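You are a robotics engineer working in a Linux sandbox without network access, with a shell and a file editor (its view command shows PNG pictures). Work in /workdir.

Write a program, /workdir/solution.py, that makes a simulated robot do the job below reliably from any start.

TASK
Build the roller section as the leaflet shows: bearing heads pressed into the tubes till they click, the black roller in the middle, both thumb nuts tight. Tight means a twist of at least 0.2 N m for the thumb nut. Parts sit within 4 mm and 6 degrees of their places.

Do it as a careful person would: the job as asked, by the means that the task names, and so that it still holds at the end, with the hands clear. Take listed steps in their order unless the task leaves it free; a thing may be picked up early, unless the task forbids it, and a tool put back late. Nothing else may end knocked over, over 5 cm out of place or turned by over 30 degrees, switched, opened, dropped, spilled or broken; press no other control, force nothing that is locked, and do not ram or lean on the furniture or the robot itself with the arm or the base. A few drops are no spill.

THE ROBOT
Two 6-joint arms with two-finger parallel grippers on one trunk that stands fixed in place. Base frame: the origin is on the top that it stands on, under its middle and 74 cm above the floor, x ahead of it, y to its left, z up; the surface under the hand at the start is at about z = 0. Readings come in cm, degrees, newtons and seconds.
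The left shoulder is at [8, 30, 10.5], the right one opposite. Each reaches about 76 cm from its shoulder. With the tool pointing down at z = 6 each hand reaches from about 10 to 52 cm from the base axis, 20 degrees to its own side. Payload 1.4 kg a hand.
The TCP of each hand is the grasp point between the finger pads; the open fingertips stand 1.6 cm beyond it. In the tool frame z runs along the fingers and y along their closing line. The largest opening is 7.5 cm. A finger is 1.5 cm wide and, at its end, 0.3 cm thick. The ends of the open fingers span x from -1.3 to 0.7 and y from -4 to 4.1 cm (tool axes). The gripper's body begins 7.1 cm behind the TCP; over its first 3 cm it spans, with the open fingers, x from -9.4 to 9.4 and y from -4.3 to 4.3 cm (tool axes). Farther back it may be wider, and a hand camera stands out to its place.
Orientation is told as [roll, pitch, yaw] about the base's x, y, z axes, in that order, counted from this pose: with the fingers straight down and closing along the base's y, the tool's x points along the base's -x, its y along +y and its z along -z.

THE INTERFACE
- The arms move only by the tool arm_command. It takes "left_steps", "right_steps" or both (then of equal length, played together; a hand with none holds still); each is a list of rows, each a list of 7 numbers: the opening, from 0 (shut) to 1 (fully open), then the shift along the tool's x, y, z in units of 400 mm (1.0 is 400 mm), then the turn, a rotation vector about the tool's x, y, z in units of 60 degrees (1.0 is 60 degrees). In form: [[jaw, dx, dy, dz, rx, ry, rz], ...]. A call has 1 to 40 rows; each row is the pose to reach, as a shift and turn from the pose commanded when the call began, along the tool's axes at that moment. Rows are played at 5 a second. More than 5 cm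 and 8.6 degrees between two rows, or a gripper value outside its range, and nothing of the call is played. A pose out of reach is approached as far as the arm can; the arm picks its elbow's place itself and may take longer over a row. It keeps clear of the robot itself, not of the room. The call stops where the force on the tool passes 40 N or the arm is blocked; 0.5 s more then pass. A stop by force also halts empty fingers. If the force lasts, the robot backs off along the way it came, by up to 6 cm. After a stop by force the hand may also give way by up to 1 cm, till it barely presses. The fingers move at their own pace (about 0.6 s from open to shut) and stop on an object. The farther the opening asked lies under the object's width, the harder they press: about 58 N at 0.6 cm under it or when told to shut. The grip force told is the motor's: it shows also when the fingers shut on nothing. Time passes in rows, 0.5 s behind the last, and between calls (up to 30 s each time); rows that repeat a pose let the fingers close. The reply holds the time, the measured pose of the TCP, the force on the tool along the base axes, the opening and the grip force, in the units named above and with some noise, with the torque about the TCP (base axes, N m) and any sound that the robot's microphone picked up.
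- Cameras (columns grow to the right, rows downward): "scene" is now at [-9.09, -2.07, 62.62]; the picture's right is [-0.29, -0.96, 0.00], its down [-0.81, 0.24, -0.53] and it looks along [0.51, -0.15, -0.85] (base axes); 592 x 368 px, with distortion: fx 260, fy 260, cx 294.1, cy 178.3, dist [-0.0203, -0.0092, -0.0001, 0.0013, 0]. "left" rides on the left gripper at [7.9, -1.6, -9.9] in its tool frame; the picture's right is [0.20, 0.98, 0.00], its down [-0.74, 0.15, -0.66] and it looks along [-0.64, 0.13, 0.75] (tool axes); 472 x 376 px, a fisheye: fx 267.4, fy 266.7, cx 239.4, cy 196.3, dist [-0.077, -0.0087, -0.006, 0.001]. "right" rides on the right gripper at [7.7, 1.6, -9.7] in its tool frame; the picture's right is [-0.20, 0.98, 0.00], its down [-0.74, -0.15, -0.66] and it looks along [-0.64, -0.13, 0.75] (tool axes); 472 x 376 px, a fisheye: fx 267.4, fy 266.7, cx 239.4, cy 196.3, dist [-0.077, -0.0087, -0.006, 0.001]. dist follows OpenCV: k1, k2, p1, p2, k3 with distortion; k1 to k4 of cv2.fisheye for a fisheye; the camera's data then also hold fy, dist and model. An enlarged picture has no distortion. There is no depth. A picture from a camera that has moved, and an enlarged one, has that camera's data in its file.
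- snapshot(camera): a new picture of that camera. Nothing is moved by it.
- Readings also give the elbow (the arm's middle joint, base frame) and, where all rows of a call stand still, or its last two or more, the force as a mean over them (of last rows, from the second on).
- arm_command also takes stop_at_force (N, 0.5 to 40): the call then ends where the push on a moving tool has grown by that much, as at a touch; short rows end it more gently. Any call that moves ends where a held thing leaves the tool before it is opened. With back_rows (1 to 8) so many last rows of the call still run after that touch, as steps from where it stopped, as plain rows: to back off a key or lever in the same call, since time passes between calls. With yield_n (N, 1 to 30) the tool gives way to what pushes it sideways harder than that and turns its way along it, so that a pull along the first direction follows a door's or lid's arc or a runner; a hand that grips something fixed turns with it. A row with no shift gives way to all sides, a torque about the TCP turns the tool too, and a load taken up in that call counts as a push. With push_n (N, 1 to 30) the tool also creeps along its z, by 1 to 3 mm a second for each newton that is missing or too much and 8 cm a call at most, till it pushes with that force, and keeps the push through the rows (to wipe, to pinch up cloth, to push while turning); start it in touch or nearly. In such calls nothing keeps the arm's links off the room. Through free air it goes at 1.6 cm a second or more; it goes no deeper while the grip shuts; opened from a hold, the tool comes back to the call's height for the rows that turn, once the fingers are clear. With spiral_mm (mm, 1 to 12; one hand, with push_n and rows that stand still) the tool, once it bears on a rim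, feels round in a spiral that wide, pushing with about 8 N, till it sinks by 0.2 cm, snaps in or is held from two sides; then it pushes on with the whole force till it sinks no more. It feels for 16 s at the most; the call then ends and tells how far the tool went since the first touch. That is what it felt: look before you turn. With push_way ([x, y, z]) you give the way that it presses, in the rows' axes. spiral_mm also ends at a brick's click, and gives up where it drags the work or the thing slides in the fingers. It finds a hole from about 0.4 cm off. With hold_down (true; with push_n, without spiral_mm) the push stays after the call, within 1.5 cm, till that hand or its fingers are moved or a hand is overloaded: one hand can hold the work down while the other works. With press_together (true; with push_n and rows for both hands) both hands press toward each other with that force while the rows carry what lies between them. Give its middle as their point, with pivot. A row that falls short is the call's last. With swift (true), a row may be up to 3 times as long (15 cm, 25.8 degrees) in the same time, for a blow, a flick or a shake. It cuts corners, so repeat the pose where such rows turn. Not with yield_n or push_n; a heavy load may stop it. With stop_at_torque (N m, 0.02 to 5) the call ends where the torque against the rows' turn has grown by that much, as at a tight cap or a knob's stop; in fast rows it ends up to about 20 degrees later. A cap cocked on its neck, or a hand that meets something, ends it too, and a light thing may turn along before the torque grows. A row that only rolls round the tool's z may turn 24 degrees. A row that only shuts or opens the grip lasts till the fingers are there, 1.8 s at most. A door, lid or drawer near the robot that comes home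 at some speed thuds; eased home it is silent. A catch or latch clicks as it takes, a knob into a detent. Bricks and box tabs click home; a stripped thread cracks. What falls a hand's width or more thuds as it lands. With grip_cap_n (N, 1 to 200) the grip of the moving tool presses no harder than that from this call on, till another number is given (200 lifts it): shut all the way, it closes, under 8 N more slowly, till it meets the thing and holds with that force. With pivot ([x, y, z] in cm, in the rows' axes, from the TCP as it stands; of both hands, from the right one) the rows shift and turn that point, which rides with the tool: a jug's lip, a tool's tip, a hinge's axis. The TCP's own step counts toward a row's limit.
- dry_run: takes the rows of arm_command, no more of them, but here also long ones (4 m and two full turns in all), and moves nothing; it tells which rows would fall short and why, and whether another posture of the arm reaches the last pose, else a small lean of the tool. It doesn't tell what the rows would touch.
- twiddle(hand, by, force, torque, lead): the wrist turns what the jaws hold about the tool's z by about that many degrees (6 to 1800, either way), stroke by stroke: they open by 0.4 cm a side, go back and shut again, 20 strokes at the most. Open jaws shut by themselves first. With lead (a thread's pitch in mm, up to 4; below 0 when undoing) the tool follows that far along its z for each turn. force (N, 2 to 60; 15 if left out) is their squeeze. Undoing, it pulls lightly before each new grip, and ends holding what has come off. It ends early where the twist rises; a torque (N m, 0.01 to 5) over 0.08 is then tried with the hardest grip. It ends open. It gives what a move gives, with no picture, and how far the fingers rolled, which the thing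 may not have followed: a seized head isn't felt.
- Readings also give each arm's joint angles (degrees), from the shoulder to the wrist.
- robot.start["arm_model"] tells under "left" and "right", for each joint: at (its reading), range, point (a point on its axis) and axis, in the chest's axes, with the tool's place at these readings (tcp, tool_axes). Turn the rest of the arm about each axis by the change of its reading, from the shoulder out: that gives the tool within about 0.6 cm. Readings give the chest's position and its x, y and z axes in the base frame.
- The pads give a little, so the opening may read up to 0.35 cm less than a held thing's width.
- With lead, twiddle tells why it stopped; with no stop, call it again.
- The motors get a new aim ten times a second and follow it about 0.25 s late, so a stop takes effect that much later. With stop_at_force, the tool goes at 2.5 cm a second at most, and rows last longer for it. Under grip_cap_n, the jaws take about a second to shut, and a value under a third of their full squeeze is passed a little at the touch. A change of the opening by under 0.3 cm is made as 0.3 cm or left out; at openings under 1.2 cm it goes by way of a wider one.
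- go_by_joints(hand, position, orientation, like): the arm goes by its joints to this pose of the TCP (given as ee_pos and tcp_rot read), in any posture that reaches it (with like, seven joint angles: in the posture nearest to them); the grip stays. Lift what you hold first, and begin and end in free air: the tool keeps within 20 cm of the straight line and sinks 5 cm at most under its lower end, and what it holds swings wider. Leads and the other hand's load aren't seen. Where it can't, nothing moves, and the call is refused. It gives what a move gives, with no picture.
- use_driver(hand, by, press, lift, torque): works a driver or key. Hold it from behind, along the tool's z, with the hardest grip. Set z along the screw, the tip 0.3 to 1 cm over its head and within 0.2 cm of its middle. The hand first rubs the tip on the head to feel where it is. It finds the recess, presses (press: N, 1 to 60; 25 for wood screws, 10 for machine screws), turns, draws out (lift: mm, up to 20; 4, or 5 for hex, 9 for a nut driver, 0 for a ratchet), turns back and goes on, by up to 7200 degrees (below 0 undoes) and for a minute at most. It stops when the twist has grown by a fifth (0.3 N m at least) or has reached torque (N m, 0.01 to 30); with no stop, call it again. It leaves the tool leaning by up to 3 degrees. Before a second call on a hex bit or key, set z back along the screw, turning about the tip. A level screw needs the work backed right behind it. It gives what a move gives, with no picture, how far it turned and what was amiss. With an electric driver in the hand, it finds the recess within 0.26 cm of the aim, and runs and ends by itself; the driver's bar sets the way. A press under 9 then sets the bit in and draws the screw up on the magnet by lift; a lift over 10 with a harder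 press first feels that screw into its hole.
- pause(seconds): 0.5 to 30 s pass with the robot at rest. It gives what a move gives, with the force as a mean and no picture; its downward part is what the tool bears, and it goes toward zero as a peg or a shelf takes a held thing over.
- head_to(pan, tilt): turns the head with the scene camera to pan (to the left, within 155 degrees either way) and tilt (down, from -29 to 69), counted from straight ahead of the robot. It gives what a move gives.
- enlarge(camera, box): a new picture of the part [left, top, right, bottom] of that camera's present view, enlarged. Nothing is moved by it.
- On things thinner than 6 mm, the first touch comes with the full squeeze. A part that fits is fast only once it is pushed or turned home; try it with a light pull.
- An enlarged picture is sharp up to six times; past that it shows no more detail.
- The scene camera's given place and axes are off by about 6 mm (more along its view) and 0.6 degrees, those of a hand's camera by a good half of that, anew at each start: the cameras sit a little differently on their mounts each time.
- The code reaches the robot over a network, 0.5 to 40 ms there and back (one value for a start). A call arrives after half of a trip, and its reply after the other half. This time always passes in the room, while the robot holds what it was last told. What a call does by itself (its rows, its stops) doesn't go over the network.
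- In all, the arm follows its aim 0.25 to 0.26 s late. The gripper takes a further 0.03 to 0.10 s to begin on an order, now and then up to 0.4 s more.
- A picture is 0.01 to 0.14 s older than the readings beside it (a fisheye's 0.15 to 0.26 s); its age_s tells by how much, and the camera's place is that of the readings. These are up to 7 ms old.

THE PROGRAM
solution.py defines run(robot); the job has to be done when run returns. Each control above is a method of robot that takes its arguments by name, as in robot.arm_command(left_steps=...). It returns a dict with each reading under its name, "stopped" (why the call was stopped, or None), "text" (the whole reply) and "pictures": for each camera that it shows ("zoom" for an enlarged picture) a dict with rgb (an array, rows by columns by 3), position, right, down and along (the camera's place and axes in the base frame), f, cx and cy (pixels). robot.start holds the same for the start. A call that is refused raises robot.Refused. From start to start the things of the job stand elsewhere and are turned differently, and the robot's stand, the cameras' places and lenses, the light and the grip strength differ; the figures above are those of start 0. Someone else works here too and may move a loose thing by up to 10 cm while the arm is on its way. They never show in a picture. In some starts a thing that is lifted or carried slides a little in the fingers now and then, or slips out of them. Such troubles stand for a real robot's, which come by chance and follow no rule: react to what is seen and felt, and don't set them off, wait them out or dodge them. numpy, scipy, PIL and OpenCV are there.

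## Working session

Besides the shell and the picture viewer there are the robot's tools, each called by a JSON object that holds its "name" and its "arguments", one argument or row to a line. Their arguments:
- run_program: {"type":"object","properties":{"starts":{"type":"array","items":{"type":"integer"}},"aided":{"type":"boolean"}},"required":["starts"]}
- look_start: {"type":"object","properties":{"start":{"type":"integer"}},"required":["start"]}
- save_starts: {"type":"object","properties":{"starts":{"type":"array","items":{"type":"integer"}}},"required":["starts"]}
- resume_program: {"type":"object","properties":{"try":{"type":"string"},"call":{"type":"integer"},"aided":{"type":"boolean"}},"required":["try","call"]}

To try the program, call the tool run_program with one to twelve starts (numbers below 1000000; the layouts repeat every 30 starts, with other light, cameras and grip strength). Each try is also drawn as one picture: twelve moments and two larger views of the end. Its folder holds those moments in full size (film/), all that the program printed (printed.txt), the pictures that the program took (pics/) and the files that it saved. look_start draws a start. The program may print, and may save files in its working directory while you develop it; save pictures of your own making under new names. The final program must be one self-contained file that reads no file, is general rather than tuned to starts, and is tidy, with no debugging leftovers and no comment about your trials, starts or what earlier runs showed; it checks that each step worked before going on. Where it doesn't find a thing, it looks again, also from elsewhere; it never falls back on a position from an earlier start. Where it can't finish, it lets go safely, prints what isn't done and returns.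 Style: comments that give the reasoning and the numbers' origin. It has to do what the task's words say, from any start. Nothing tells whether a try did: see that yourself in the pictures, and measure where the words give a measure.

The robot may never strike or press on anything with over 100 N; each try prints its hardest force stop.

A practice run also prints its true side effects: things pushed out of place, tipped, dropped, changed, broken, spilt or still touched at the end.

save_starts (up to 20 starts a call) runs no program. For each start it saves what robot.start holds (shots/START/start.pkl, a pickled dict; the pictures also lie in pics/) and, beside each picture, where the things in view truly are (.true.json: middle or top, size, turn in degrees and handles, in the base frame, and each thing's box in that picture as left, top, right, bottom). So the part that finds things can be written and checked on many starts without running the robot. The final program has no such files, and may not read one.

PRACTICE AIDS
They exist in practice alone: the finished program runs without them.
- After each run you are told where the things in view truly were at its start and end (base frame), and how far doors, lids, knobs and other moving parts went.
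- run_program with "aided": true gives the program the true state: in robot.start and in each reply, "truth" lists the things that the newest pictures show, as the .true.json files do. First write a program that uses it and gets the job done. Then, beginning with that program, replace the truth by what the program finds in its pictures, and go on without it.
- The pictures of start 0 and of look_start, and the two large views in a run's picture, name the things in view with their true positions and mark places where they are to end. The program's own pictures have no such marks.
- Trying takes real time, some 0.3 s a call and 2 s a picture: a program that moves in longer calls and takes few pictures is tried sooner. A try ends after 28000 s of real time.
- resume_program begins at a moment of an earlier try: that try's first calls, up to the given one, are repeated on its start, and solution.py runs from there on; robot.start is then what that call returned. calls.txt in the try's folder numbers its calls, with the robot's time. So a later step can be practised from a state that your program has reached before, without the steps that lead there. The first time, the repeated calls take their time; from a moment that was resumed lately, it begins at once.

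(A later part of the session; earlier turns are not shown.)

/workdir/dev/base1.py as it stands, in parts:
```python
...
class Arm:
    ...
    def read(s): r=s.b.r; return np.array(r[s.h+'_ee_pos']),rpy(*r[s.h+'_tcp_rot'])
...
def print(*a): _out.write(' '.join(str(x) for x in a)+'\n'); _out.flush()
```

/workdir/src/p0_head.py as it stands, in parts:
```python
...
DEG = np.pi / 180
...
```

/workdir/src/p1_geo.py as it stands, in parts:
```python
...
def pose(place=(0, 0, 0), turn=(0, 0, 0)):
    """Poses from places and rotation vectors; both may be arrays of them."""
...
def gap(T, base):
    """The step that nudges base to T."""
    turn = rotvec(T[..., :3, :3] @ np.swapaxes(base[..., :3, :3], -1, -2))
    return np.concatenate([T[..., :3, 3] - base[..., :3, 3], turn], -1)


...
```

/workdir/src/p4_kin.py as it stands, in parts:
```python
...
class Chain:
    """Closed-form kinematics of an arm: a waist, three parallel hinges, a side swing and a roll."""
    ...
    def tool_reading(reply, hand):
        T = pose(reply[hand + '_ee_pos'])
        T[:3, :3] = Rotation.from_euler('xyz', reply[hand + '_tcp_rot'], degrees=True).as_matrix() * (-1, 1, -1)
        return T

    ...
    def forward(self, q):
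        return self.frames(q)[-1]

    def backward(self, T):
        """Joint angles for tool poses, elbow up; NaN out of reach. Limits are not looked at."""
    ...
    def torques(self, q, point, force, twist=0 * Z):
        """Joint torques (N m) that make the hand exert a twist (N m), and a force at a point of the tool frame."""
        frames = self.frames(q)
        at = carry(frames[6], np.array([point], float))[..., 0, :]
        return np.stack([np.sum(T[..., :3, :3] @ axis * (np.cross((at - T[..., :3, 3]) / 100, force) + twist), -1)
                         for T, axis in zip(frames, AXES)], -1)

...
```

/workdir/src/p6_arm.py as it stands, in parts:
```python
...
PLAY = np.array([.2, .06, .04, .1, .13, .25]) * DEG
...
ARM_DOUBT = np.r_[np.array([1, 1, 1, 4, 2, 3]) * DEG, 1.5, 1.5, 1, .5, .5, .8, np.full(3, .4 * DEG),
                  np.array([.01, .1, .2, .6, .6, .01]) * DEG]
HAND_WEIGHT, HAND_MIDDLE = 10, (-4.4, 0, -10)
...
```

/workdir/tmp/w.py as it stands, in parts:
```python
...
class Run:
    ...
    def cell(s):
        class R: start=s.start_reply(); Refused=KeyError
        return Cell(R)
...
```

{"name": "run_program", "arguments": {
  "starts": [0,2,8,14,17,18],
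  "aided": true
}}

```text
start 0: the program ran to its end; ended at 308 s after 217 calls; force stops 0; side effects: none; picture: runs/013_start0/film.png
truly, at the start (base frame, cm): roller frame middle [39.2, -6.9, 4.4], turned -92.0 degrees; steel roller tube middle [45.9, 14.6, 3.7], turned 2.0 degrees; rubber roller tube middle [29.9, 14.0, 3.7], turned 2.0 degrees; steel roller tube middle [37.9, 14.3, 3.7], turned 2.0 degrees; side guide middle [29.4, -40.9, 2.4], turned 98.0 degrees; side guide middle [37.9, -50.7, 2.1], turned 113.0 degrees; bearing head middle [48.0, -22.8, 3.1], turned -136.0 degrees; bearing head middle [48.1, -34.1, 3.1], turned -168.0 degrees; bearing head middle [39.2, -24.6, 3.1], turned -107.0 degrees; bearing head middle [38.0, -33.5, 3.1], turned 90.0 degrees; bearing head middle [30.0, -25.7, 3.1], turned 90.0 degrees; bearing head middle [30.0, -33.5, 3.1], turned 90.0 degrees; thumb nut middle [28.9, 34.0, 1.2], turned -170.0 degrees; thumb nut middle [30.1, 24.5, 2.1], turned 92.0 degrees; bearing board middle [37.5, -35.5, 0.6], turned -90.0 degrees; tube board middle [37.3, 19.8, 1.8], turned -88.0 degrees
truly, at the end (base frame, cm): roller frame middle [39.2, -6.9, 4.4], turned -92.0 degrees; steel roller tube middle [45.9, 14.6, 3.7], turned 2.0 degrees; rubber roller tube middle [29.9, 14.0, 3.7], turned 2.0 degrees; steel roller tube middle [37.9, 14.3, 3.7], turned 2.0 degrees; side guide middle [29.4, -40.9, 2.4], turned 98.0 degrees; side guide middle [37.9, -50.7, 2.1], turned 113.0 degrees; bearing head middle [48.0, -22.8, 3.1], turned -136.0 degrees; bearing head middle [48.1, -34.1, 3.1], turned -168.0 degrees; bearing head middle [39.2, -24.6, 3.1], turned -107.0 degrees; bearing head middle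 [38.0, -33.5, 3.1], turned 90.0 degrees; bearing head middle [30.0, -25.7, 3.1], turned 90.0 degrees; bearing head middle [30.0, -33.5, 3.1], turned 90.0 degrees; thumb nut middle [28.9, 34.0, 1.2], turned -170.0 degrees; thumb nut middle [30.1, 24.5, 2.1], turned 92.0 degrees

start 2: the program ran to its end; ended at 329 s after 221 calls; force stops 0; side effects: none; picture: runs/013_start2/film.png
truly, at the start (base frame, cm): roller frame middle [38.6, -9.0, 4.4], turned -90.0 degrees; steel roller tube middle [45.7, 14.3, 3.7], turned -2.0 degrees; rubber roller tube middle [29.7, 15.0, 3.7], turned -2.0 degrees; steel roller tube middle [37.7, 14.7, 3.7], turned -2.0 degrees; side guide middle [48.5, -40.6, 2.4], turned -90.0 degrees; side guide middle [23.3, -36.8, 1.2], turned 0.0 degrees; bearing head middle [48.4, -22.9, 3.1], turned 91.0 degrees; bearing head middle [45.5, -30.4, 3.1], turned -96.0 degrees; bearing head middle [38.0, -25.7, 3.1], turned 90.0 degrees; bearing head middle [38.0, -33.5, 3.1], turned 90.0 degrees; bearing head middle [30.0, -25.7, 3.1], turned 90.0 degrees; bearing head middle [29.6, -38.9, 3.1], turned -141.0 degrees; thumb nut middle [40.6, 37.9, 0.9], turned 106.0 degrees; thumb nut middle [33.1, 25.3, 2.1], turned 84.0 degrees; bearing board middle [37.5, -35.5, 0.6], turned -90.0 degrees; tube board middle [37.6, 20.2, 1.8], turned -92.0 degrees
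truly, at the end (base frame, cm): roller frame middle [38.6, -9.0, 4.4], turned -90.0 degrees; steel roller tube middle [45.7, 14.3, 3.7], turned -2.0 degrees; rubber roller tube middle [29.7, 15.0, 3.7], turned -2.0 degrees; steel roller tube middle [37.7, 14.7, 3.7], turned -2.0 degrees; side guide middle [48.5, -40.6, 2.4], turned -90.0 degrees; side guide middle [23.3, -36.8, 1.2], turned 0.0 degrees; bearing head middle [48.4, -22.9, 3.1], turned 91.0 degrees; bearing head middle [45.5, -30.4, 3.1], turned -96.0 degrees; bearing head middle [38.0, -25.7, 3.1], turned 90.0 degrees; bearing head middle [38.0, -33.5, 3.1], turned 90.0 degrees; bearing head middle [30.0, -25.7, 3.1], turned 90.0 degrees; bearing head middle [29.6, -38.9, 3.1], turned -141.0 degrees; thumb nut middle [40.6, 37.9, 0.9], turned 106.0 degrees; thumb nut middle [33.1, 25.3, 2.1], turned 84.0 degrees; orange wiper middle [35.2, 45.7, 1.9], its own corners [[25.3, 43.6, 2.6], [26.5, 51.3, 0.1], [45.1, 55.6, 0.1], [32.3, 41.2, 1.0]], 28% lying open

start 8: the program ran to its end; ended at 308 s after 217 calls; force stops 0; side effects: none; picture: runs/013_start8/film.png
truly, at the start (base frame, cm): roller frame middle [31.5, -13.0, 4.4], turned -90.0 degrees; steel roller tube middle [41.9, 8.8, 3.7], turned -1.0 degrees; rubber roller tube middle [25.9, 9.1, 3.7], turned -1.0 degrees; steel roller tube middle [33.9, 8.9, 3.7], turned -1.0 degrees; side guide middle [33.0, -45.7, 2.4], turned -90.0 degrees; side guide middle [35.0, -55.4, 2.2], turned 117.0 degrees; bearing head middle [41.0, -30.7, 3.1], turned 90.0 degrees; bearing head middle [41.0, -38.5, 3.1], turned 90.0 degrees; bearing head middle [33.2, -25.8, 2.7], turned 50.0 degrees; bearing head middle [33.0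, -38.5, 3.1], turned 90.0 degrees; bearing head middle [23.5, -29.2, 3.1], turned 43.0 degrees; bearing head middle [25.0, -38.5, 3.1], turned 90.0 degrees; thumb nut middle [22.0, 24.4, 2.1], turned -32.0 degrees; thumb nut middle [35.6, 21.6, 2.1], turned -71.0 degrees; bearing board middle [32.5, -40.5, 0.6], turned -90.0 degrees; orange wiper middle [30.2, 40.7, 1.9], its own corners [[20.3, 38.6, 2.6], [21.5, 46.3, 0.1], [40.1, 50.6, 0.1], [27.3, 36.2, 1.0]], 28% lying open
truly, at the end (base frame, cm): roller frame middle [31.5, -13.0, 4.4], turned -90.0 degrees; steel roller tube middle [41.9, 8.8, 3.7], turned -1.0 degrees; rubber roller tube middle [25.9, 9.1, 3.7], turned -1.0 degrees; steel roller tube middle [33.9, 8.9, 3.7], turned -1.0 degrees; side guide middle [33.0, -45.7, 2.4], turned -90.0 degrees; side guide middle [35.0, -55.4, 2.2], turned 117.0 degrees; bearing head middle [41.0, -30.7, 3.1], turned 90.0 degrees; bearing head middle [41.0, -38.5, 3.1], turned 90.0 degrees; bearing head middle [33.2, -25.8, 2.7], turned 50.0 degrees; bearing head middle [33.0, -38.5, 3.1], turned 90.0 degrees; bearing head middle [26.5, -33.0, 3.1], turned 53.0 degrees; bearing head middle [25.0, -38.5, 3.1], turned 90.0 degrees; thumb nut middle [22.0, 24.4, 2.1], turned -32.0 degrees; thumb nut middle [35.6, 21.6, 2.1], turned -71.0 degrees; orange wiper middle [30.2, 40.7, 1.9], its own corners [[20.3, 38.6, 2.6], [21.5, 46.3, 0.1], [40.1, 50.6, 0.1], [27.3, 36.2, 1.0]], 28% lying open

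start 14: the program ran to its end; ended at 304 s after 220 calls; force stops 0; side effects: none; picture: runs/013_start14/film.png
truly, at the start (base frame, cm): roller frame middle [25.7, -12.8, 4.4], turned 174.0 degrees; steel roller tube middle [46.0, 10.2, 3.7], turned 3.0 degrees; rubber roller tube middle [30.1, 9.4, 3.7], turned 3.0 degrees; steel roller tube middle [38.0, 9.8, 3.7], turned 3.0 degrees; side guide middle [38.0, -45.7, 2.4], turned -90.0 degrees; side guide middle [34.7, -55.8, 2.1], turned -68.0 degrees; bearing head middle [48.2, -30.9, 3.1], turned -180.0 degrees; bearing head middle [46.0, -38.5, 3.1], turned 90.0 degrees; bearing head middle [38.0, -30.7, 3.1], turned 90.0 degrees; bearing head middle [38.0, -38.5, 3.1], turned 90.0 degrees; bearing head middle [26.4, -30.0, 3.1], turned 138.0 degrees; bearing head middle [30.0, -38.5, 3.1], turned 90.0 degrees; thumb nut middle [23.0, 22.9, 1.3], turned 101.0 degrees; thumb nut middle [36.5, 21.0, 2.1], turned 7.0 degrees; orange wiper middle [35.2, 40.7, 1.9], its own corners [[25.3, 38.6, 2.6], [26.5, 46.3, 0.1], [45.1, 50.6, 0.1], [32.3, 36.2, 1.0]], 28% lying open; tube board middle [37.4, 15.3, 1.8], turned -87.0 degrees
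truly, at the end (base frame, cm): roller frame middle [25.7, -12.8, 4.4], turned 174.0 degrees; steel roller tube middle [46.0, 10.2, 3.7], turned 3.0 degrees; rubber roller tube middle [30.1, 9.4, 3.7], turned 3.0 degrees; steel roller tube middle [38.0, 9.8, 3.7], turned 3.0 degrees; side guide middle [38.0, -45.7, 2.4], turned -90.0 degrees; side guide middle [34.7, -55.8, 2.1], turned -68.0 degrees; bearing head middle [48.2, -30.9, 3.1], turned -180.0 degrees; bearing head middle [46.0, -38.5, 3.1], turned 90.0 degrees; bearing head middle [38.0, -30.7, 3.1], turned 90.0 degrees; bearing head middle [38.0, -38.5, 3.1], turned 90.0 degrees; bearing head middle [26.4, -30.0, 3.1], turned 138.0 degrees; bearing head middle [30.0, -38.5, 3.1], turned 90.0 degrees; thumb nut middle [23.0, 22.9, 1.3], turned 101.0 degrees; thumb nut middle [36.5, 21.0, 2.1], turned 7.0 degrees

start 17: the program ran to its end; ended at 317 s after 222 calls; force stops 0; side effects: none; picture: runs/013_start17/film.png
truly, at the start (base frame, cm): roller frame middle [37.4, 8.6, 4.4], turned -93.0 degrees; steel roller tube middle [45.8, 29.0, 3.7], turned 0.0 degrees; rubber roller tube middle [29.8, 29.0, 3.7], turned 0.0 degrees; steel roller tube middle [37.8, 29.0, 3.7], turned 0.0 degrees; side guide middle [28.3, -25.6, 2.4], turned 93.0 degrees; side guide middle [35.2, -36.9, 0.9], turned 179.0 degrees; bearing head middle [48.7, -8.2, 3.1], turned -105.0 degrees; bearing head middle [45.6, -19.1, 3.1], turned 88.0 degrees; bearing head middle [37.8, -11.1, 3.1], turned 88.0 degrees; bearing head middle [37.6, -18.9, 3.1], turned 88.0 degrees; bearing head middle [29.8, -10.9, 3.1], turned 88.0 degrees; bearing head middle [29.6, -18.7, 3.1], turned 88.0 degrees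; thumb nut middle [22.8, 46.4, 1.1], turned 109.0 degrees; thumb nut middle [30.5, 39.5, 2.1], turned 90.0 degrees; tube board middle [37.5, 34.5, 1.8], turned -90.0 degrees; bearing board middle [37.0, -20.9, 0.6], turned -92.0 degrees
truly, at the end (base frame, cm): roller frame middle [37.4, 8.6, 4.4], turned -93.0 degrees; steel roller tube middle [45.8, 29.0, 3.7], turned 0.0 degrees; rubber roller tube middle [29.8, 29.0, 3.7], turned 0.0 degrees; steel roller tube middle [37.8, 29.0, 3.7], turned 0.0 degrees; side guide middle [28.3, -25.6, 2.4], turned 93.0 degrees; side guide middle [35.2, -36.9, 0.9], turned 179.0 degrees; bearing head middle [48.7, -8.2, 3.1], turned -105.0 degrees; bearing head middle [45.6, -19.1, 3.1], turned 88.0 degrees; bearing head middle [37.8, -11.1, 3.1], turned 88.0 degrees; bearing head middle [37.6, -18.9, 3.1], turned 88.0 degrees; bearing head middle [29.8, -10.9, 3.1], turned 88.0 degrees; bearing head middle [29.6, -18.7, 3.1], turned 88.0 degrees; thumb nut middle [22.8, 46.4, 1.1], turned 109.0 degrees; thumb nut middle [30.5, 39.5, 2.1], turned 90.0 degrees; orange wiper middle [35.2, 60.7, 1.9], its own corners [[25.3, 58.6, 2.6], [26.5, 66.3, 0.1], [45.1, 70.6, 0.1], [32.3, 56.2, 1.0]], 28% lying open

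start 18: the program ran to its end; ended at 300 s after 216 calls; force stops 0; side effects: none; picture: runs/013_start18/film.png
truly, at the start (base frame, cm): roller frame middle [25.9, 1.4, 4.4], turned 91.0 degrees; steel roller tube middle [45.8, 24.0, 3.7], turned 0.0 degrees; rubber roller tube middle [29.8, 24.0, 3.7], turned 0.0 degrees; steel roller tube middle [37.8, 24.0, 3.7], turned 0.0 degrees; side guide middle [41.1, -31.3, 2.4], turned -88.0 degrees; side guide middle [38.0, -36.2, 2.4], turned -90.0 degrees; bearing head middle [46.0, -15.7, 3.1], turned 90.0 degrees; bearing head middle [46.0, -23.5, 3.1], turned 90.0 degrees; bearing head middle [38.0, -15.7, 3.1], turned 90.0 degrees; bearing head middle [38.0, -23.5, 3.1], turned 90.0 degrees; bearing head middle [23.3, -14.3, 2.7], turned 13.0 degrees; bearing head middle [30.0, -23.5, 3.1], turned 90.0 degrees; thumb nut middle [23.4, 41.2, 1.1], turned 175.0 degrees; thumb nut middle [30.5, 34.5, 2.1], turned 90.0 degrees; tube board middle [37.5, 29.5, 1.8], turned -90.0 degrees; bearing board middle [37.5, -25.5, 0.6], turned -90.0 degrees
truly, at the end (base frame, cm): roller frame middle [25.9, 1.4, 4.4], turned 91.0 degrees; steel roller tube middle [45.8, 24.0, 3.7], turned 0.0 degrees; rubber roller tube middle [29.8, 24.0, 3.7], turned 0.0 degrees; steel roller tube middle [37.8, 24.0, 3.7], turned 0.0 degrees; side guide middle [41.1, -31.3, 2.4], turned -88.0 degrees; side guide middle [38.0, -36.2, 2.4], turned -90.0 degrees; bearing head middle [46.0, -15.7, 3.1], turned 90.0 degrees; bearing head middle [46.0, -23.5, 3.1], turned 90.0 degrees; bearing head middle [38.0, -15.7, 3.1], turned 90.0 degrees; bearing head middle [38.0, -23.5, 3.1], turned 90.0 degrees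; bearing head middle [23.3, -14.3, 2.7], turned 13.0 degrees; bearing head middle [30.0, -23.5, 3.1], turned 90.0 degrees; thumb nut middle [23.4, 41.2, 1.1], turned 175.0 degrees; thumb nut middle [30.5, 34.5, 2.1], turned 90.0 degrees; orange wiper middle [35.2, 55.7, 1.9], its own corners [[25.3, 53.6, 2.6], [26.5, 61.3, 0.1], [45.1, 65.6, 0.1], [32.3, 51.2, 1.0]], 28% lying open
```

```bash
cd /workdir; for s in 0 2 8 14 17 18; do echo == $s; cat runs/013_start$s/out.txt | cut -c1-200 | grep -v ' cal '| grep -v viewpo; done
```

```text
== 0
[15|11] frame [39.27 -7.32 -0.  ] 0.75
[64|100] errors left [-0.61 -0.09  0.47 -3.36  2.36 -1.42 -1.   -0.6   0.51  0.21 -0.17  0.28 -0.1  -0.15 -0.21  0.    0.12 -0.03  0.39  0.21  0.  ] 1.56
[114|183] errors right [-0.92 -0.5   0.78  5.34  1.74 -2.58  2.31 -0.2  -0.7  -0.14  0.22 -1.47  0.28  0.06  0.03 -0.    0.16 -0.21 -0.06 -0.46 -0.  ] 2.24
[120|200] bearing head arrive [ 0.3  -0.05  0.09] settled 0.10 4 [ 0.05 -0.43 -0.18  0.14 -0.01 -0.16]
[127|207] bearing head arrive [ 0.11 -0.1  -0.15] settled 0.26 4 [ 0.26 -0.66 -0.16 -0.14  0.25  0.39]
[134|213] bearing head arrive [ 0.18 -0.01 -0.03] settled 0.35 4 [ 0.02  0.14  0.   -0.13 -0.22  0.41]
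[141|220] side guide arrive [ 0.12 -0.15  0.43] settled 0.39 4 [ 0.08 -0.06  0.03  0.3  -0.23  0.13]
[148|228] side guide arrive [-0.08 -0.1   0.13] settled 0.11 4 [-0.05 -0.22 -0.38 -0.    0.13  0.26]
[155|234] side guide arrive [0.02 0.19 0.17] settled 0.26 4 [ 0.26 -0.42 -0.37  0.23 -0.05 -0.04]
[163|245] thumb nut arrive [ 0.23  0.09 -0.02] settled 0.17 4 [ 0.24 -0.06 -0.14  0.28  0.06  0.39]
[170|252] thumb nut arrive [-0.09  0.07  0.16] settled 0.15 4 [ 0.02 -0.15 -0.18 -0.19  0.09 -0.2 ]
[177|260] thumb nut arrive [ 0.19  0.02 -0.04] settled 0.20 4 [ 0.33  0.28 -0.21  0.09 -0.34  0.31]
[184|267] steel roller tube arrive [ 0.28 -0.13 -0.2 ] settled 0.35 4 [ 0.11 -0.59 -0.24  0.55 -0.35 -0.23]
[187|273] steel roller tube arrive [0.01 0.03 0.04] settled 0.06 0 [ 0. -0. -0.  0. -0. -0.]
[194|282] steel roller tube arrive [ 0.18 -0.14  0.19] settled 0.20 4 [-0.04 -0.02 -0.14 -0.19 -0.15  0.37]
[200|288] rubber roller tube arrive [ 0.14 -0.18  0.01] settled 0.07 3 [-0.01 -0.33  0.45 -0.65  0.31 -0.54]
[207|294] rubber roller tube arrive [ 0.25 -0.02 -0.06] settled 0.16 4 [ 0.1   0.19 -0.2   0.16 -0.18  0.03]
[214|303] rubber roller tube arrive [ 0.05  0.21 -0.31] settled 0.29 4 [ 0.03  0.73 -0.04 -0.54  0.17 -0.09]
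[217|308] real 304.57 cpu 56.34
== 2
[15|11] frame [39.24 -9.05 -0.  ] 0.83
[64|102] errors left [ 0.08 -0.01  0.13  1.    2.08  3.35  0.72 -0.83  0.04 -0.03 -0.31  0.39  0.09 -0.11 -0.04 -0.    0.07  0.04  0.12  0.05 -0.  ] 1.39
[114|186] errors right [ 0.39  0.12  0.57 -1.56  0.69 -0.85  0.28 -0.42  0.1   0.65 -0.04  0.38  0.13 -0.18 -0.29  0.   -0.01 -0.17  0.4  -0.27 -0.  ] 1.93
[120|203] bearing head arrive [ 0.15 -0.07  0.07] settled 0.49 4 [-0.03  0.5  -0.13  0.29 -0.07 -0.41]
[127|211] bearing head arrive [ 0.03 -0.1   0.11] settled 0.15 4 [-0.09 -0.18  0.06  0.03  0.13  0.38]
[134|219] bearing head arrive [0.24 0.03 0.1 ] settled 0.24 4 [-0.28  0.47 -0.08  0.17  0.15 -0.72]
[141|228] side guide arrive [ 0.14 -0.2  -0.02] settled 0.09 4 [-0.25  0.59 -0.21 -0.16  0.25  0.15]
[148|234] side guide arrive [0.18 0.17 0.1 ] settled 0.22 4 [ 0.78 -0.46  0.02 -0.1  -0.4   0.75]
[155|244] side guide arrive [0.13 0.11 0.13] settled 0.08 4 [ 0.13 -0.45 -0.18  0.25  0.11 -0.04]
[163|259] thumb nut arrive [ 0.16 -0.03  0.11] settled 0.34 4 [ 0.02  0.2  -0.66  0.22 -0.17  0.38]
[170|269] thumb nut arrive [0.07 0.1  0.21] settled 0.06 4 [-0.12 -0.21 -0.21  0.22  0.05 -0.2 ]
[176|275] thumb nut arrive [ 0.15 -0.06  0.1 ] settled 0.06 3 [-0.08  0.09 -0.51  0.31  0.23 -0.27]
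[183|285] steel roller tube arrive [ 0.24 -0.12  0.04] settled 0.05 4 [-0.31 -0.   -0.08 -0.19  0.46 -0.42]
[190|291] steel roller tube arrive [-0.18 -0.11  0.18] settled 0.07 4 [-0.27 -0.13 -0.18 -0.14  0.27 -0.14]
[197|298] steel roller tube arrive [0.16 0.11 0.15] settled 0.17 4 [-0.11 -0.28 -0.01 -0.33  0.17 -0.01]
[204|306] rubber roller tube arrive [ 0.19 -0.02  0.21] settled 0.09 4 [ 0.01  0.18 -0.34  0.1  -0.36 -0.28]
[211|314] rubber roller tube arrive [ 0.2  -0.18  0.03] settled 0.05 4 [-0.02  0.03 -0.12  0.15 -0.3   0.16]
[218|322] rubber roller tube arrive [ 0.08 -0.09  0.34] settled 0.09 4 [ 0.08 -0.26 -0.21 -0.41 -0.17  0.24]
[221|329] real 328.92 cpu 59.07
== 8
[15|11] frame [ 31.13 -12.85  -0.  ] 0.81
[64|98] errors left [-0.98  0.11 -0.35  1.84  2.56  4.64  0.4  -0.13 -0.13 -0.12 -0.57 -0.46 -0.01 -0.03  0.06 -0.    0.1   0.09  0.16  0.14  0.  ] 1.68
[114|179] errors right [ 0.25 -0.18  0.7   2.   -1.13  2.51  0.52  0.08 -0.41  0.08  0.15 -1.05 -0.09 -0.39 -0.25  0.    0.   -0.23  0.37 -0.55  0.  ] 1.66
[120|194] bearing head arrive [ 0.08 -0.17  0.1 ] settled 0.13 4 [-0.16  0.08 -0.19 -0.17 -0.01 -0.1 ]
[123|196] bearing head arrive [-0.04  0.02  0.03] settled 0.06 0 [-0.  0. -0. -0. -0. -0.]
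[130|204] bearing head arrive [ 0.24  0.02 -0.07] settled 0.20 4 [-0.2   0.3  -0.11  0.24  0.1  -0.17]
[137|214] side guide arrive [ 0.16 -0.12  0.24] settled 0.14 4 [-0.04  0.28 -0.11  0.41  0.31  0.17]
[144|222] side guide arrive [0.07 0.12 0.2 ] settled 0.11 4 [-0.02 -0.33 -0.06 -0.73  0.04  0.06]
[151|230] side guide arrive [ 0.09 -0.17  0.03] settled 0.13 4 [ 0.09 -0.12  0.16 -0.17 -0.21  0.07]
[158|243] thumb nut arrive [ 0.1  -0.14  0.02] settled 0.06 3 [ 0.02 -0.39 -0.03  0.09 -0.28 -0.15]
[165|252] thumb nut arrive [-0.    0.16 -0.14] settled 0.20 4 [ 0.39  0.38  0.2  -0.25 -0.    0.29]
[172|259] thumb nut arrive [-0.12 -0.01  0.16] settled 0.29 4 [ 0.16 -0.36 -0.24 -0.14  0.    0.18]
[179|266] steel roller tube arrive [ 0.77 -0.54  1.06] settled 0.27 4 [ 0.18 -0.26 -0.3  -0.13 -0.4   0.02]
[186|272] steel roller tube arrive [-0.28  0.22 -0.05] settled 0.08 4 [ 0.   -0.33 -0.02 -0.14  0.34 -0.14]
[193|280] steel roller tube arrive [ 0.01 -0.07 -0.07] settled 0.08 4 [-0.11  0.05 -0.07 -0.21  0.41  0.46]
[200|287] rubber roller tube arrive [ 0.15 -0.28 -0.03] settled 0.32 4 [ 0.1   0.73 -0.35  0.51  0.16 -0.22]
[207|294] rubber roller tube arrive [-0.27 -0.21  0.32] settled 0.11 4 [ 0.03  0.29 -0.21 -0.37 -0.01  0.27]
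[214|301] rubber roller tube arrive [0.01 0.17 0.21] settled 0.21 4 [-0.   -0.44 -0.35  0.32 -0.2   0.02]
[217|308] real 313.65 cpu 54.17
== 14
[15|10] frame [ 25.87 -13.14  -0.  ] 0.82
[64|99] errors left [ 0.19  0.37 -0.32  0.23 -0.82 -2.03  0.2  -0.   -0.03 -0.24  0.16  0.01  0.08 -0.07 -0.06 -0.    0.11 -0.    0.35  0.31 -0.  ] 1.53
[114|176] errors right [ 0.18 -0.26  0.07 -1.4  -0.47 -5.38 -0.53 -0.01 -0.37  0.1  -0.28 -0.07 -0.43 -0.05 -0.13  0.    0.04 -0.17  0.14 -0.25  0.  ] 1.82
[120|192] bearing head arrive [ 0.09 -0.04 -0.03] settled 0.18 4 [ 0.14  0.52 -0.2   0.1  -0.07  0.07]
[127|199] bearing head arrive [-0.06 -0.06  0.09] settled 0.11 4 [-0.13 -0.13 -0.02  0.11  0.34  0.18]
[134|207] bearing head arrive [ 0.17 -0.02 -0.11] settled 0.24 4 [-0.03  0.34 -0.09  0.14 -0.05  0.19]
[141|214] side guide arrive [ 0.3  -0.1   0.38] settled 0.23 4 [-0.01  0.02 -0.02  0.35  0.16 -0.1 ]
[148|221] side guide arrive [ 0.03 -0.15  0.19] settled 0.10 4 [-0.1   0.02 -0.09  0.15 -0.36  0.04]
[155|229] side guide arrive [-0.21  0.02  0.05] settled 0.13 4 [ 0.04 -0.2  -0.05 -0.45 -0.02  0.15]
[163|240] thumb nut arrive [ 0.23  0.09 -0.07] settled 0.11 4 [ 0.14  0.38  0.12  0.1  -0.06 -0.23]
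[170|246] thumb nut arrive [-0.02  0.06  0.13] settled 0.13 4 [ 0.16 -0.33 -0.06 -0.13  0.23 -0.24]
[177|254] thumb nut arrive [ 0.21 -0.06  0.13] settled 0.10 4 [-0.2  -0.26 -0.37  0.25 -0.06 -0.04]
[184|261] steel roller tube arrive [ 0.29 -0.03  0.39] settled 0.11 4 [ 0.09 -0.28 -0.37  0.19 -0.25  0.17]
[189|267] steel roller tube arrive [ 0.09 -0.1   0.08] settled 0.05 2 [-0.09 -0.01 -0.02 -0.48 -0.05 -0.21]
[196|275] steel roller tube arrive [-0.05  0.05  0.06] settled 0.11 4 [-0.16 -0.38  0.08 -0.43 -0.11 -0.24]
[203|283] rubber roller tube arrive [-0.12 -0.07  0.03] settled 0.17 4 [-0.09 -0.04  0.1  -0.1   0.19  0.16]
[210|291] rubber roller tube arrive [ 0.25 -0.15  0.1 ] settled 0.15 4 [ 0.1  -0.32 -0.29 -0.15 -0.05 -0.17]
[217|298] rubber roller tube arrive [-0.08 -0.08  0.27] settled 0.19 4 [-0.24  0.21 -0.36 -0.1  -0.    0.04]
[220|304] real 313.16 cpu 55.96
== 17
[15|10] frame [37.39  8.43 -0.  ] 0.75
[64|97] errors left [-0.35 -0.07  0.46  0.37  1.86  0.29  0.07 -0.38  0.   -0.09  0.15 -0.3   0.01  0.21  0.21 -0.    0.01 -0.18  0.32 -0.15 -0.  ] 1.28
[114|187] errors right [ 0.66  0.09  0.23 -3.99 -1.95  0.15 -1.77 -0.27  0.27  0.15 -0.13 -0.07 -0.08 -0.12 -0.13  0.    0.12 -0.16  0.42 -0.02  0.  ] 1.63
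[120|203] bearing head arrive [ 0.05 -0.41  0.19] settled 0.14 4 [-0.23 -0.34 -0.23 -0.24 -0.08 -0.29]
[127|212] bearing head arrive [-0.14  0.25  0.24] settled 0.10 4 [ 0.02 -0.57  0.36 -0.19 -0.39  0.13]
[134|222] bearing head arrive [ 0.17 -0.06  0.18] settled 0.09 4 [ 0.13 -0.35 -0.07 -0.1  -0.13  0.13]
[141|229] side guide arrive [ 0.19 -0.08  0.24] settled 0.13 4 [-0.07  0.17 -0.05  0.05  0.02  0.04]
[148|236] side guide arrive [ 0.26  0.25 -0.13] settled 0.14 4 [ 0.2   0.44 -0.3   0.68 -0.46 -0.38]
[155|243] side guide arrive [-0.07 -0.05  0.16] settled 0.21 4 [ 0.02 -0.55 -0.21  0.18 -0.21  0.4 ]
[163|255] thumb nut arrive [ 0.15  0.08 -0.04] settled 0.25 4 [-0.4   1.04  0.06  0.03 -0.06 -0.14]
[170|261] thumb nut arrive [0.13 0.05 0.25] settled 0.15 4 [ 0.07 -0.26  0.11 -0.29  0.11  0.08]
[177|268] thumb nut arrive [-0.23  0.07  0.13] settled 0.24 4 [ 0.09  0.45 -0.25 -0.22 -0.12  0.09]
[184|275] steel roller tube arrive [ 0.4  -0.23  0.31] settled 0.31 4 [-0.5   0.01  0.47 -0.57  0.49 -0.66]
[191|283] steel roller tube arrive [0.04 0.2  0.31] settled 0.45 4 [ 0.19 -0.6   0.06 -0.56 -0.04 -0.09]
[198|289] steel roller tube arrive [-0.06 -0.24  0.09] settled 0.19 4 [-0.07 -0.01 -0.13 -0.4  -0.05  0.08]
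[205|296] rubber roller tube arrive [ 0.08 -0.26  0.14] settled 0.17 4 [ 0.09  0.58 -0.16  0.07  0.01  0.4 ]
[212|303] rubber roller tube arrive [-0.02  0.39  0.41] settled 0.29 4 [ 0.02  0.36  0.18 -0.48 -0.19 -0.24]
[219|312] rubber roller tube arrive [-0.06  0.08  0.09] settled 0.23 4 [ 0.07 -0.12 -0.24  0.08  0.03  0.09]
[222|317] real 318.06 cpu 57.99
== 18
[15|10] frame [25.43  0.89  0.  ] 0.78
[64|93] errors left [-0.11  0.08 -0.91  3.2   1.86 -0.5   0.33 -0.78 -0.35  0.27 -0.06  0.55 -0.46 -0.07 -0.12  0.    0.01  0.05  0.47  0.37 -0.  ] 1.22
[114|177] errors right [ 0.44 -0.18 -0.51 -0.52 -0.62 -1.24 -0.68 -0.64 -0.03  0.34  0.14 -0.25 -0.62  0.01 -0.07 -0.    0.23 -0.01  0.35  0.18 -0.  ] 1.72
[120|192] bearing head arrive [ 0.39 -0.12  0.13] settled 0.12 4 [ 0.04 -0.21 -0.02 -0.03  0.15  0.25]
[127|199] bearing head arrive [ 0.13  0.25 -0.11] settled 0.16 4 [-0.29  0.19 -0.3   0.48 -0.13 -0.32]
[133|208] bearing head arrive [0.   0.28 0.18] settled 0.06 3 [ 0.09  0.1  -0.12  0.18 -0.06 -0.06]
[138|216] side guide arrive [0.28 0.11 0.44] settled 0.07 2 [ 0.21 -0.21 -0.34  0.3  -0.11 -0.2 ]
[145|222] side guide arrive [-0.04  0.03  0.2 ] settled 0.25 4 [-0.03 -0.36 -0.34  0.46  0.26 -0.23]
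[151|228] side guide arrive [-0.13 -0.2   0.21] settled 0.05 3 [-0.   -0.03 -0.32  0.07  0.23 -0.31]
[159|239] thumb nut arrive [0.07 0.21 0.05] settled 0.22 4 [ 0.12  0.28  0.22 -0.29  0.12 -0.14]
[166|245] thumb nut arrive [-0.1   0.03  0.02] settled 0.21 4 [-0.18 -0.38  0.05 -0.39 -0.02 -0.11]
[173|252] thumb nut arrive [-0.06  0.    0.05] settled 0.16 4 [-0.05 -0.31 -0.34  0.26  0.2  -0.28]
[180|262] steel roller tube arrive [0.3  0.08 0.18] settled 0.17 4 [-0.04  0.12  0.16 -0.53 -0.25  0.08]
[187|268] steel roller tube arrive [-0.15  0.23 -0.05] settled 0.20 4 [ 0.06  0.14 -0.34 -0.69 -0.12  0.2 ]
[194|275] steel roller tube arrive [-0.11 -0.12  0.13] settled 0.25 4 [-0.03  0.14  0.31 -0.54 -0.21 -0.28]
[201|282] rubber roller tube arrive [ 0.04 -0.18  0.05] settled 0.23 4 [ 0.14  0.08 -0.32 -0.04  0.28  0.43]
[208|290] rubber roller tube arrive [0.24 0.11 0.19] settled 0.11 4 [-0.08 -0.6   0.11 -0.02  0.03 -0.05]
[213|295] rubber roller tube arrive [-0.07  0.04  0.19] settled 0.06 2 [ 0.02 -0.03 -0.2   0.01  0.29  0.27]
[216|300] real 301.65 cpu 54.65
```

```bash
cd /workdir; cat > tmp/d2.py <<'E'
exec(open('/workdir/tmp/w.py').read())
R=Run(sys.argv[1]); c=R.cell(); aim={}
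lo,hi=int(sys.argv[2]),int(sys.argv[3]); prev={}
for i,(n,k,r) in enumerate(R.log):
    if n=='go_by_joints':
        a=getattr(c,k['hand']); aim[a.hand]=Chain.tool_reading({a.hand+'_ee_pos':k['position'],a.hand+'_tcp_rot':k['orientation']},a.hand)
    for a in c.arms:
        h=a.hand
        if n=='arm_command' and h+'_steps' in k:
            row=np.array(k[h+'_steps'][-1]); aim[h]=aim[h]@pose(row[1:4]*40,row[4:]*60*DEG)
        if 'left_ee_pos' in r and h in aim:
            q=a.read.backward(Chain.tool_reading(r,h)); qa=a.read.backward(aim[h])
            if lo<=i<=hi and h==sys.argv[4]:
                f=np.array(r.get(h+'_mean force',r[h+'_contact_force']))
                print(i,n[:5],len(k.get(h+'_steps',[])),'daim',(qa-prev[h][0])/DEG,'dq',(q-prev[h][1])/DEG,'aim-q',(qa-q)/DEG)
            prev[h]=(qa,q)
E
python tmp/d2.py 013_start0 114 160 right
```

```text
115 arm_c 30 daim [-114.32    6.47   17.2   -18.8   -44.36  103.68] dq [-113.65    6.21   15.88  -17.8   -42.99  102.22] aim-q [-0.18  0.9   0.86 -0.77 -0.41  1.05]
116 arm_c 26 daim [  78.97  -38.21   48.86   10.42   54.65 -108.45] dq [  78.72  -36.99   49.09    9.31   52.98 -105.47] aim-q [ 0.07 -0.31  0.63  0.34  1.26 -1.93]
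117 arm_c 2 daim [-1.24  1.92 -1.59 -1.2   0.6  -1.15] dq [-0.74  1.25 -0.08 -0.21  0.71 -2.23] aim-q [-0.43  0.36 -0.88 -0.64  1.15 -0.84]
118 arm_c 2 daim [ 1.05 -2.05 -0.16 -0.13  0.    2.47] dq [ 0.43 -0.77 -0.28 -0.43  0.26  1.12] aim-q [ 0.19 -0.92 -0.76 -0.35  0.89  0.5 ]
119 arm_c 2 daim [ 0.   -0.    1.54  1.3  -1.56  0.31] dq [-0.17 -0.19 -0.02  0.78 -0.22 -0.12] aim-q [ 0.36 -0.73  0.79  0.18 -0.45  0.93]
120 arm_c 2 daim [ 0.18  1.66  0.18 -1.32 -0.31  0.41] dq [ 0.14  0.56  0.35 -0.78 -0.15  0.85] aim-q [ 0.4   0.37  0.62 -0.36 -0.61  0.49]
121 pause 0 daim [0. 0. 0. 0. 0. 0.] dq [ 0.04  0.22  0.04 -0.18  0.01  0.18] aim-q [ 0.36  0.15  0.58 -0.18 -0.62  0.31]
123 arm_c 5 daim [  7.2  -11.63   4.59 -15.38 -10.11  41.92] dq [  7.05 -10.77   4.15 -14.18  -9.57  40.08] aim-q [ 0.52 -0.71  1.02 -1.38 -1.16  2.16]
124 arm_c 2 daim [ 0.15  1.57  0.2  -0.79 -0.5   1.36] dq [ 0.04  0.17  0.58 -1.16 -0.69  2.34] aim-q [ 0.63  0.69  0.64 -1.01 -0.97  1.17]
125 arm_c 2 daim [ 0.11  0.   -1.77  1.3   1.4  -2.36] dq [ 0.48  0.61 -0.13 -0.06 -0.06 -0.23] aim-q [ 0.26  0.07 -1.    0.36  0.49 -0.96]
126 arm_c 2 daim [-1.31 -1.99 -0.28  0.49  0.41 -0.99] dq [-0.66 -1.32 -0.35  0.57  0.22 -1.43] aim-q [-0.38 -0.6  -0.93  0.28  0.67 -0.53]
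127 arm_c 2 daim [-0.08  2.05 -0.    0.    0.21  1.89] dq [-0.37  1.31  0.03 -0.08  0.04  0.33] aim-q [-0.09  0.14 -0.96  0.36  0.85  1.04]
128 pause 0 daim [0. 0. 0. 0. 0. 0.] dq [-0.01  0.05 -0.07  0.08  0.01  0.03] aim-q [-0.08  0.09 -0.89  0.28  0.83  1.01]
130 arm_c 4 daim [ 25.51 -14.94  -1.06  -6.39 -28.36  29.25] dq [ 24.64 -14.49  -1.08  -5.1  -26.12  28.58] aim-q [ 0.79 -0.36 -0.87 -1.01 -1.41  1.68]
131 arm_c 2 daim [ 0.4   1.88 -0.06 -0.46 -0.73  0.93] dq [ 0.51  0.97  0.14 -0.71 -1.23  1.47] aim-q [ 0.68  0.54 -1.07 -0.76 -0.9   1.13]
132 arm_c 2 daim [-1.06 -1.85 -0.18  1.23  1.66 -2.  ] dq [-0.53 -0.96 -0.16  0.01  0.16 -0.29] aim-q [ 0.15 -0.34 -1.09  0.46  0.59 -0.58]
133 arm_c 2 daim [ 1.05  1.87  0.    0.35  0.47 -0.58] dq [ 0.7   1.34 -0.21  0.25  0.53 -0.68] aim-q [ 0.5   0.18 -0.88  0.56  0.53 -0.48]
134 arm_c 2 daim [-1.21 -2.19  1.59  0.12  0.   -0.  ] dq [-0.38 -1.35 -0.09  0.3   0.15 -0.24] aim-q [-0.33 -0.66  0.8   0.37  0.38 -0.24]
135 pause 0 daim [0. 0. 0. 0. 0. 0.] dq [-0.14 -0.49  0.16 -0.03  0.14 -0.05] aim-q [-0.2  -0.17  0.64  0.4   0.24 -0.19]
137 arm_c 10 daim [-27.     8.26   7.27 -19.08 -22.44  31.06] dq [-26.83   7.75   7.46 -18.06 -21.19  29.77] aim-q [-0.37  0.34  0.46 -0.62 -1.    1.1 ]
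138 arm_c 2 daim [ 0.   -1.9  -1.75 -0.11 -0.36  0.41] dq [-0.12 -0.8  -0.4  -0.19 -0.76  0.96] aim-q [-0.25 -0.76 -0.89 -0.55 -0.61  0.55]
139 arm_c 2 daim [ 1.09  1.68  0.   -0.    1.6  -2.06] dq [ 0.4   0.37  0.17 -0.05  0.56 -0.84] aim-q [ 0.44  0.55 -1.06 -0.5   0.44 -0.67]
140 arm_c 2 daim [ 0.09  0.   -0.17  1.15 -0.    0.  ] dq [ 0.21  0.47 -0.24 -0.04 -0.05 -0.07] aim-q [ 0.32  0.08 -0.99  0.69  0.49 -0.59]
141 arm_c 2 daim [-1.1  -1.93  0.    0.32  0.1   0.  ] dq [-0.51 -0.99 -0.21  0.2   0.21 -0.07] aim-q [-0.27 -0.86 -0.77  0.8   0.37 -0.52]
142 pause 0 daim [0. 0. 0. 0. 0. 0.] dq [-0.14  0.04 -0.06  0.12  0.12 -0.03] aim-q [-0.13 -0.9  -0.71  0.68  0.25 -0.49]
144 arm_c 9 daim [ 14.3   41.84 -34.18  39.19 -28.81  65.04] dq [ 13.73  39.78 -33.62  38.47 -27.31  62.71] aim-q [ 0.43  1.16 -1.27  1.4  -1.25  1.85]
145 arm_c 2 daim [ 0.07  0.32 -0.42  0.81 -0.59  1.08] dq [ 0.11  0.92 -0.93  1.81 -0.73  2.14] aim-q [ 0.39  0.56 -0.76  0.4  -1.11  0.79]
146 arm_c 2 daim [ 0.   -1.98  1.85 -1.87 -0.   -2.45] dq [-0.03 -0.29  0.34 -0.8  -0.13 -0.77] aim-q [ 0.42 -1.13  0.75 -0.67 -0.98 -0.9 ]
147 arm_c 2 daim [-0.   -0.35  0.17 -0.28  1.47 -0.61] dq [-0.01 -0.42  0.24 -0.41  0.09 -0.92] aim-q [ 0.43 -1.06  0.68 -0.55  0.41 -0.58]
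148 arm_c 2 daim [ 0.   -0.    0.    1.13  0.35  1.83] dq [ 0.13 -0.04  0.26  0.09  0.02  0.34] aim-q [ 0.3  -1.03  0.42  0.5   0.73  0.91]
149 pause 0 daim [0. 0. 0. 0. 0. 0.] dq [ 0.02  0.04 -0.02  0.06 -0.01  0.14] aim-q [ 0.29 -1.07  0.44  0.44  0.74  0.77]
151 arm_c 3 daim [ -6.95   9.29 -10.01   4.99   3.61  -4.11] dq [-6.55  7.1  -8.05  3.98  3.52 -3.  ] aim-q [-0.11  1.13 -1.52  1.45  0.83 -0.34]
152 arm_c 2 daim [ 1.21  0.3  -0.64  0.86  0.2   1.89] dq [ 0.45  0.61 -1.14  1.57  0.56  0.54] aim-q [ 0.65  0.81 -1.02  0.75  0.47  1.01]
153 arm_c 2 daim [ 0.17 -1.73  1.82 -1.6  -1.59  0.24] dq [ 0.43 -0.14  0.27 -0.42 -0.29  0.29] aim-q [ 0.39 -0.78  0.54 -0.43 -0.83  0.96]
154 arm_c 2 daim [-1.21 -0.23  0.22 -0.35 -0.28  0.  ] dq [-0.45 -0.05  0.08 -0.37 -0.37  0.32] aim-q [-0.37 -0.96  0.67 -0.41 -0.74  0.64]
155 arm_c 2 daim [-0.17 -0.19  0.14 -0.    0.   -1.91] dq [-0.45  0.07  0.39 -0.14 -0.09 -0.57] aim-q [-0.09 -1.22  0.43 -0.27 -0.65 -0.69]
156 pause 0 daim [0. 0. 0. 0. 0. 0.] dq [-0.   -0.08  0.09 -0.07 -0.   -0.12] aim-q [-0.09 -1.14  0.34 -0.2  -0.65 -0.58]
158 arm_c 13 daim [-90.23   8.55 -17.83 -14.7   30.37 -55.2 ] dq [-90.48   6.75 -16.51 -14.45  28.96 -54.97] aim-q [ 0.16  0.66 -0.99 -0.45  0.77 -0.8 ]
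159 arm_c 0 daim [0. 0. 0. 0. 0. 0.] dq [-0.05  0.06 -0.14 -0.04  0.38 -0.42] aim-q [ 0.22  0.6  -0.84 -0.41  0.39 -0.38]
160 arm_c 0 daim [0. 0. 0. 0. 0. 0.] dq [ 0.01 -0.07  0.09 -0.12 -0.01  0.  ] aim-q [ 0.21  0.67 -0.94 -0.3   0.4  -0.38]
```

```bash
cd /workdir; cat > tmp/d3.py <<'E'
exec(open('/workdir/tmp/w.py').read())
from scipy.sparse import lil_matrix
D=[]
for s in (0,2,8,14,17,18):
    R=Run(f'013_start{s}'); c=R.cell()
    for a in c.arms:
        rec=R.extra['cal'+a.hand]; W,M,Wy,S=(np.array(x) for x in zip(*rec)); D.append((s,a,W,M,Wy,S,R.extra['frame'],R.extra['err'+a.hand]))
def solve(extra,doubt,verbose=False,pooled=None):
    out=[];tot=[]
    for s,a,W,M,Wy,S,F,e0 in D:
        tq=a.read.torques(M,HAND_MIDDLE,-HAND_WEIGHT*Z)
        def raw(x):
            e=x[:15]; ch=copy.copy(a.read); ch.foot=a.read.foot+e[6:9]; mount=a.read.mount@pose(e[9:12],e[12:15])
            dq,dl,base,sc=extra(x[15:],M,Wy,tq); ch.links=a.read.links+dl
            S2=S.copy(); S2[:,:3,3]*=1+sc
            return gap(pose(ch.foot)@base@pose(-ch.foot)@ch.forward(M+e[:6]+dq)@mount@S2,F)
        sd=np.r_[ARM_DOUBT[:15],doubt]
        f=lambda x:np.r_[x/sd,np.einsum('nij,nj->ni',W,raw(x)).ravel()]
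        r=least_squares(f,np.zeros(len(sd)),x_scale=sd); out.append(r.x); ev=r.cost+.5*np.linalg.slogdet((r.jac*sd).T@(r.jac*sd))[1]; g=raw(r.x); tot.append((r.fun[len(sd):].std(),ev,g[:,:3].std(),g[:,3:].std()/DEG))
    return np.array(out),np.array(tot)
I=np.eye(4)
models={
 'none':(lambda x,M,W,t:(0,0,I,0),[]),
 'play fixed':(lambda x,M,W,t:(-W*PLAY,0,I,0),[]),
 'play free':(lambda x,M,W,t:(-W*x[:6]*DEG,0,I,0),[.3]*6),
 'play+sag':(lambda x,M,W,t:(-W*x[:6]*DEG+t*x[6:12]*DEG,0,I,0),[.3]*6+[.01,.1,.2,.6,.6,1]),
 'play+sag+sign':(lambda x,M,W,t:(-W*x[:6]*DEG+t*x[6:12]*DEG+np.tanh(t/.03)*x[12:18]*DEG,0,I,0),[.3]*6+[.01,.1,.2,.6,.6,1]+[.3]*6),
 'play+sag+gain':(lambda x,M,W,t:(-W*x[:6]*DEG+t*x[6:12]*DEG+M*x[12:18]*.01,0,I,0),[.3]*6+[.01,.1,.2,.6,.6,1]+[.5]*6),
 'play+sag+links':(lambda x,M,W,t:(-W*x[:6]*DEG+t*x[6:12]*DEG,x[12:27].reshape(5,3),I,0),[.3]*6+[.01,.1,.2,.6,.6,1]+[.15]*15),
 'play+sag+tilt':(lambda x,M,W,t:(-W*x[:6]*DEG+t*x[6:12]*DEG,0,pose(turn=np.r_[x[12:14],0]*DEG),0),[.3]*6+[.01,.1,.2,.6,.6,1]+[.5]*2),
 'play+sag+scale':(lambda x,M,W,t:(-W*x[:6]*DEG+t*x[6:12]*DEG,0,I,x[12]*.01),[.3]*6+[.01,.1,.2,.6,.6,1]+[1]),
}
if __name__=='__main__':
  for k,(f,d) in models.items():
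    o,t=solve(f,np.array(d)); print(k,t.mean(0).round(3)); 
    if len(d): print('   mean',o[:,15:].mean(0)); print('   sd  ',o[:,15:].std(0))
E
python tmp/d3.py
```

```text
none [  1.97 254.11   0.11   0.38]
play fixed [  1.78 218.04   0.09   0.35]
play free [  1.56 198.53   0.08   0.33]
   mean [0.19 0.02 0.02 0.07 0.04 0.08]
   sd   [0.04 0.05 0.04 0.03 0.04 0.06]
play+sag [  1.36 177.     0.07   0.29]
   mean [ 0.18  0.03 -0.    0.03  0.06  0.07  0.    0.1  -0.05  0.35  0.04 -0.  ]
   sd   [0.04 0.02 0.03 0.04 0.04 0.05 0.   0.05 0.15 0.12 0.35 0.01]
play+sag+sign [  1.28 170.16   0.07   0.28]
   mean [ 0.18  0.04  0.    0.04  0.05  0.06 -0.    0.1  -0.08  0.23 -0.26 -0.   -0.   -0.01  0.02  0.15  0.12 -0.01]
   sd   [0.03 0.03 0.03 0.04 0.05 0.05 0.   0.05 0.16 0.18 0.53 0.01 0.   0.02 0.05 0.11 0.11 0.03]
play+sag+gain [  1.28 173.9    0.07   0.28]
   mean [ 0.18  0.01 -0.02  0.04  0.06  0.07  0.    0.01 -0.01  0.31  0.31  0.    0.25  0.25 -0.31 -0.07  0.36 -0.07]
   sd   [0.04 0.03 0.03 0.05 0.04 0.06 0.   0.03 0.16 0.13 0.45 0.01 0.18 0.2  0.24 0.18 0.32 0.06]
play+sag+links [  1.27 171.17   0.07   0.28]
   mean [ 0.18  0.02 -0.01  0.03  0.06  0.07 -0.    0.07  0.02  0.31 -0.12 -0.   -0.08 -0.   -0.    0.01 -0.   -0.09 -0.07 -0.   -0.01  0.09 -0.    0.08 -0.01  0.01 -0.  ]
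   sd   [0.04 0.03 0.03 0.04 0.04 0.04 0.   0.07 0.13 0.13 0.37 0.01 0.1  0.03 0.01 0.02 0.03 0.07 0.07 0.03 0.03 0.1  0.03 0.09 0.02 0.02 0.02]
play+sag+tilt [  0.68 104.76   0.05   0.15]
   mean [ 0.17  0.03  0.    0.04  0.06  0.06  0.    0.08 -0.03  0.44  0.55 -0.   -0.02 -0.95]
   sd   [0.02 0.03 0.03 0.02 0.02 0.03 0.   0.04 0.06 0.08 0.16 0.   0.21 0.33]
play+sag+scale [  1.34 175.28   0.07   0.29]
   mean [ 0.18  0.02 -0.02  0.03  0.06  0.07  0.    0.06 -0.06  0.37  0.04 -0.    0.39]
   sd   [0.04 0.03 0.03 0.05 0.04 0.05 0.   0.05 0.16 0.11 0.35 0.01 0.3 ]
```

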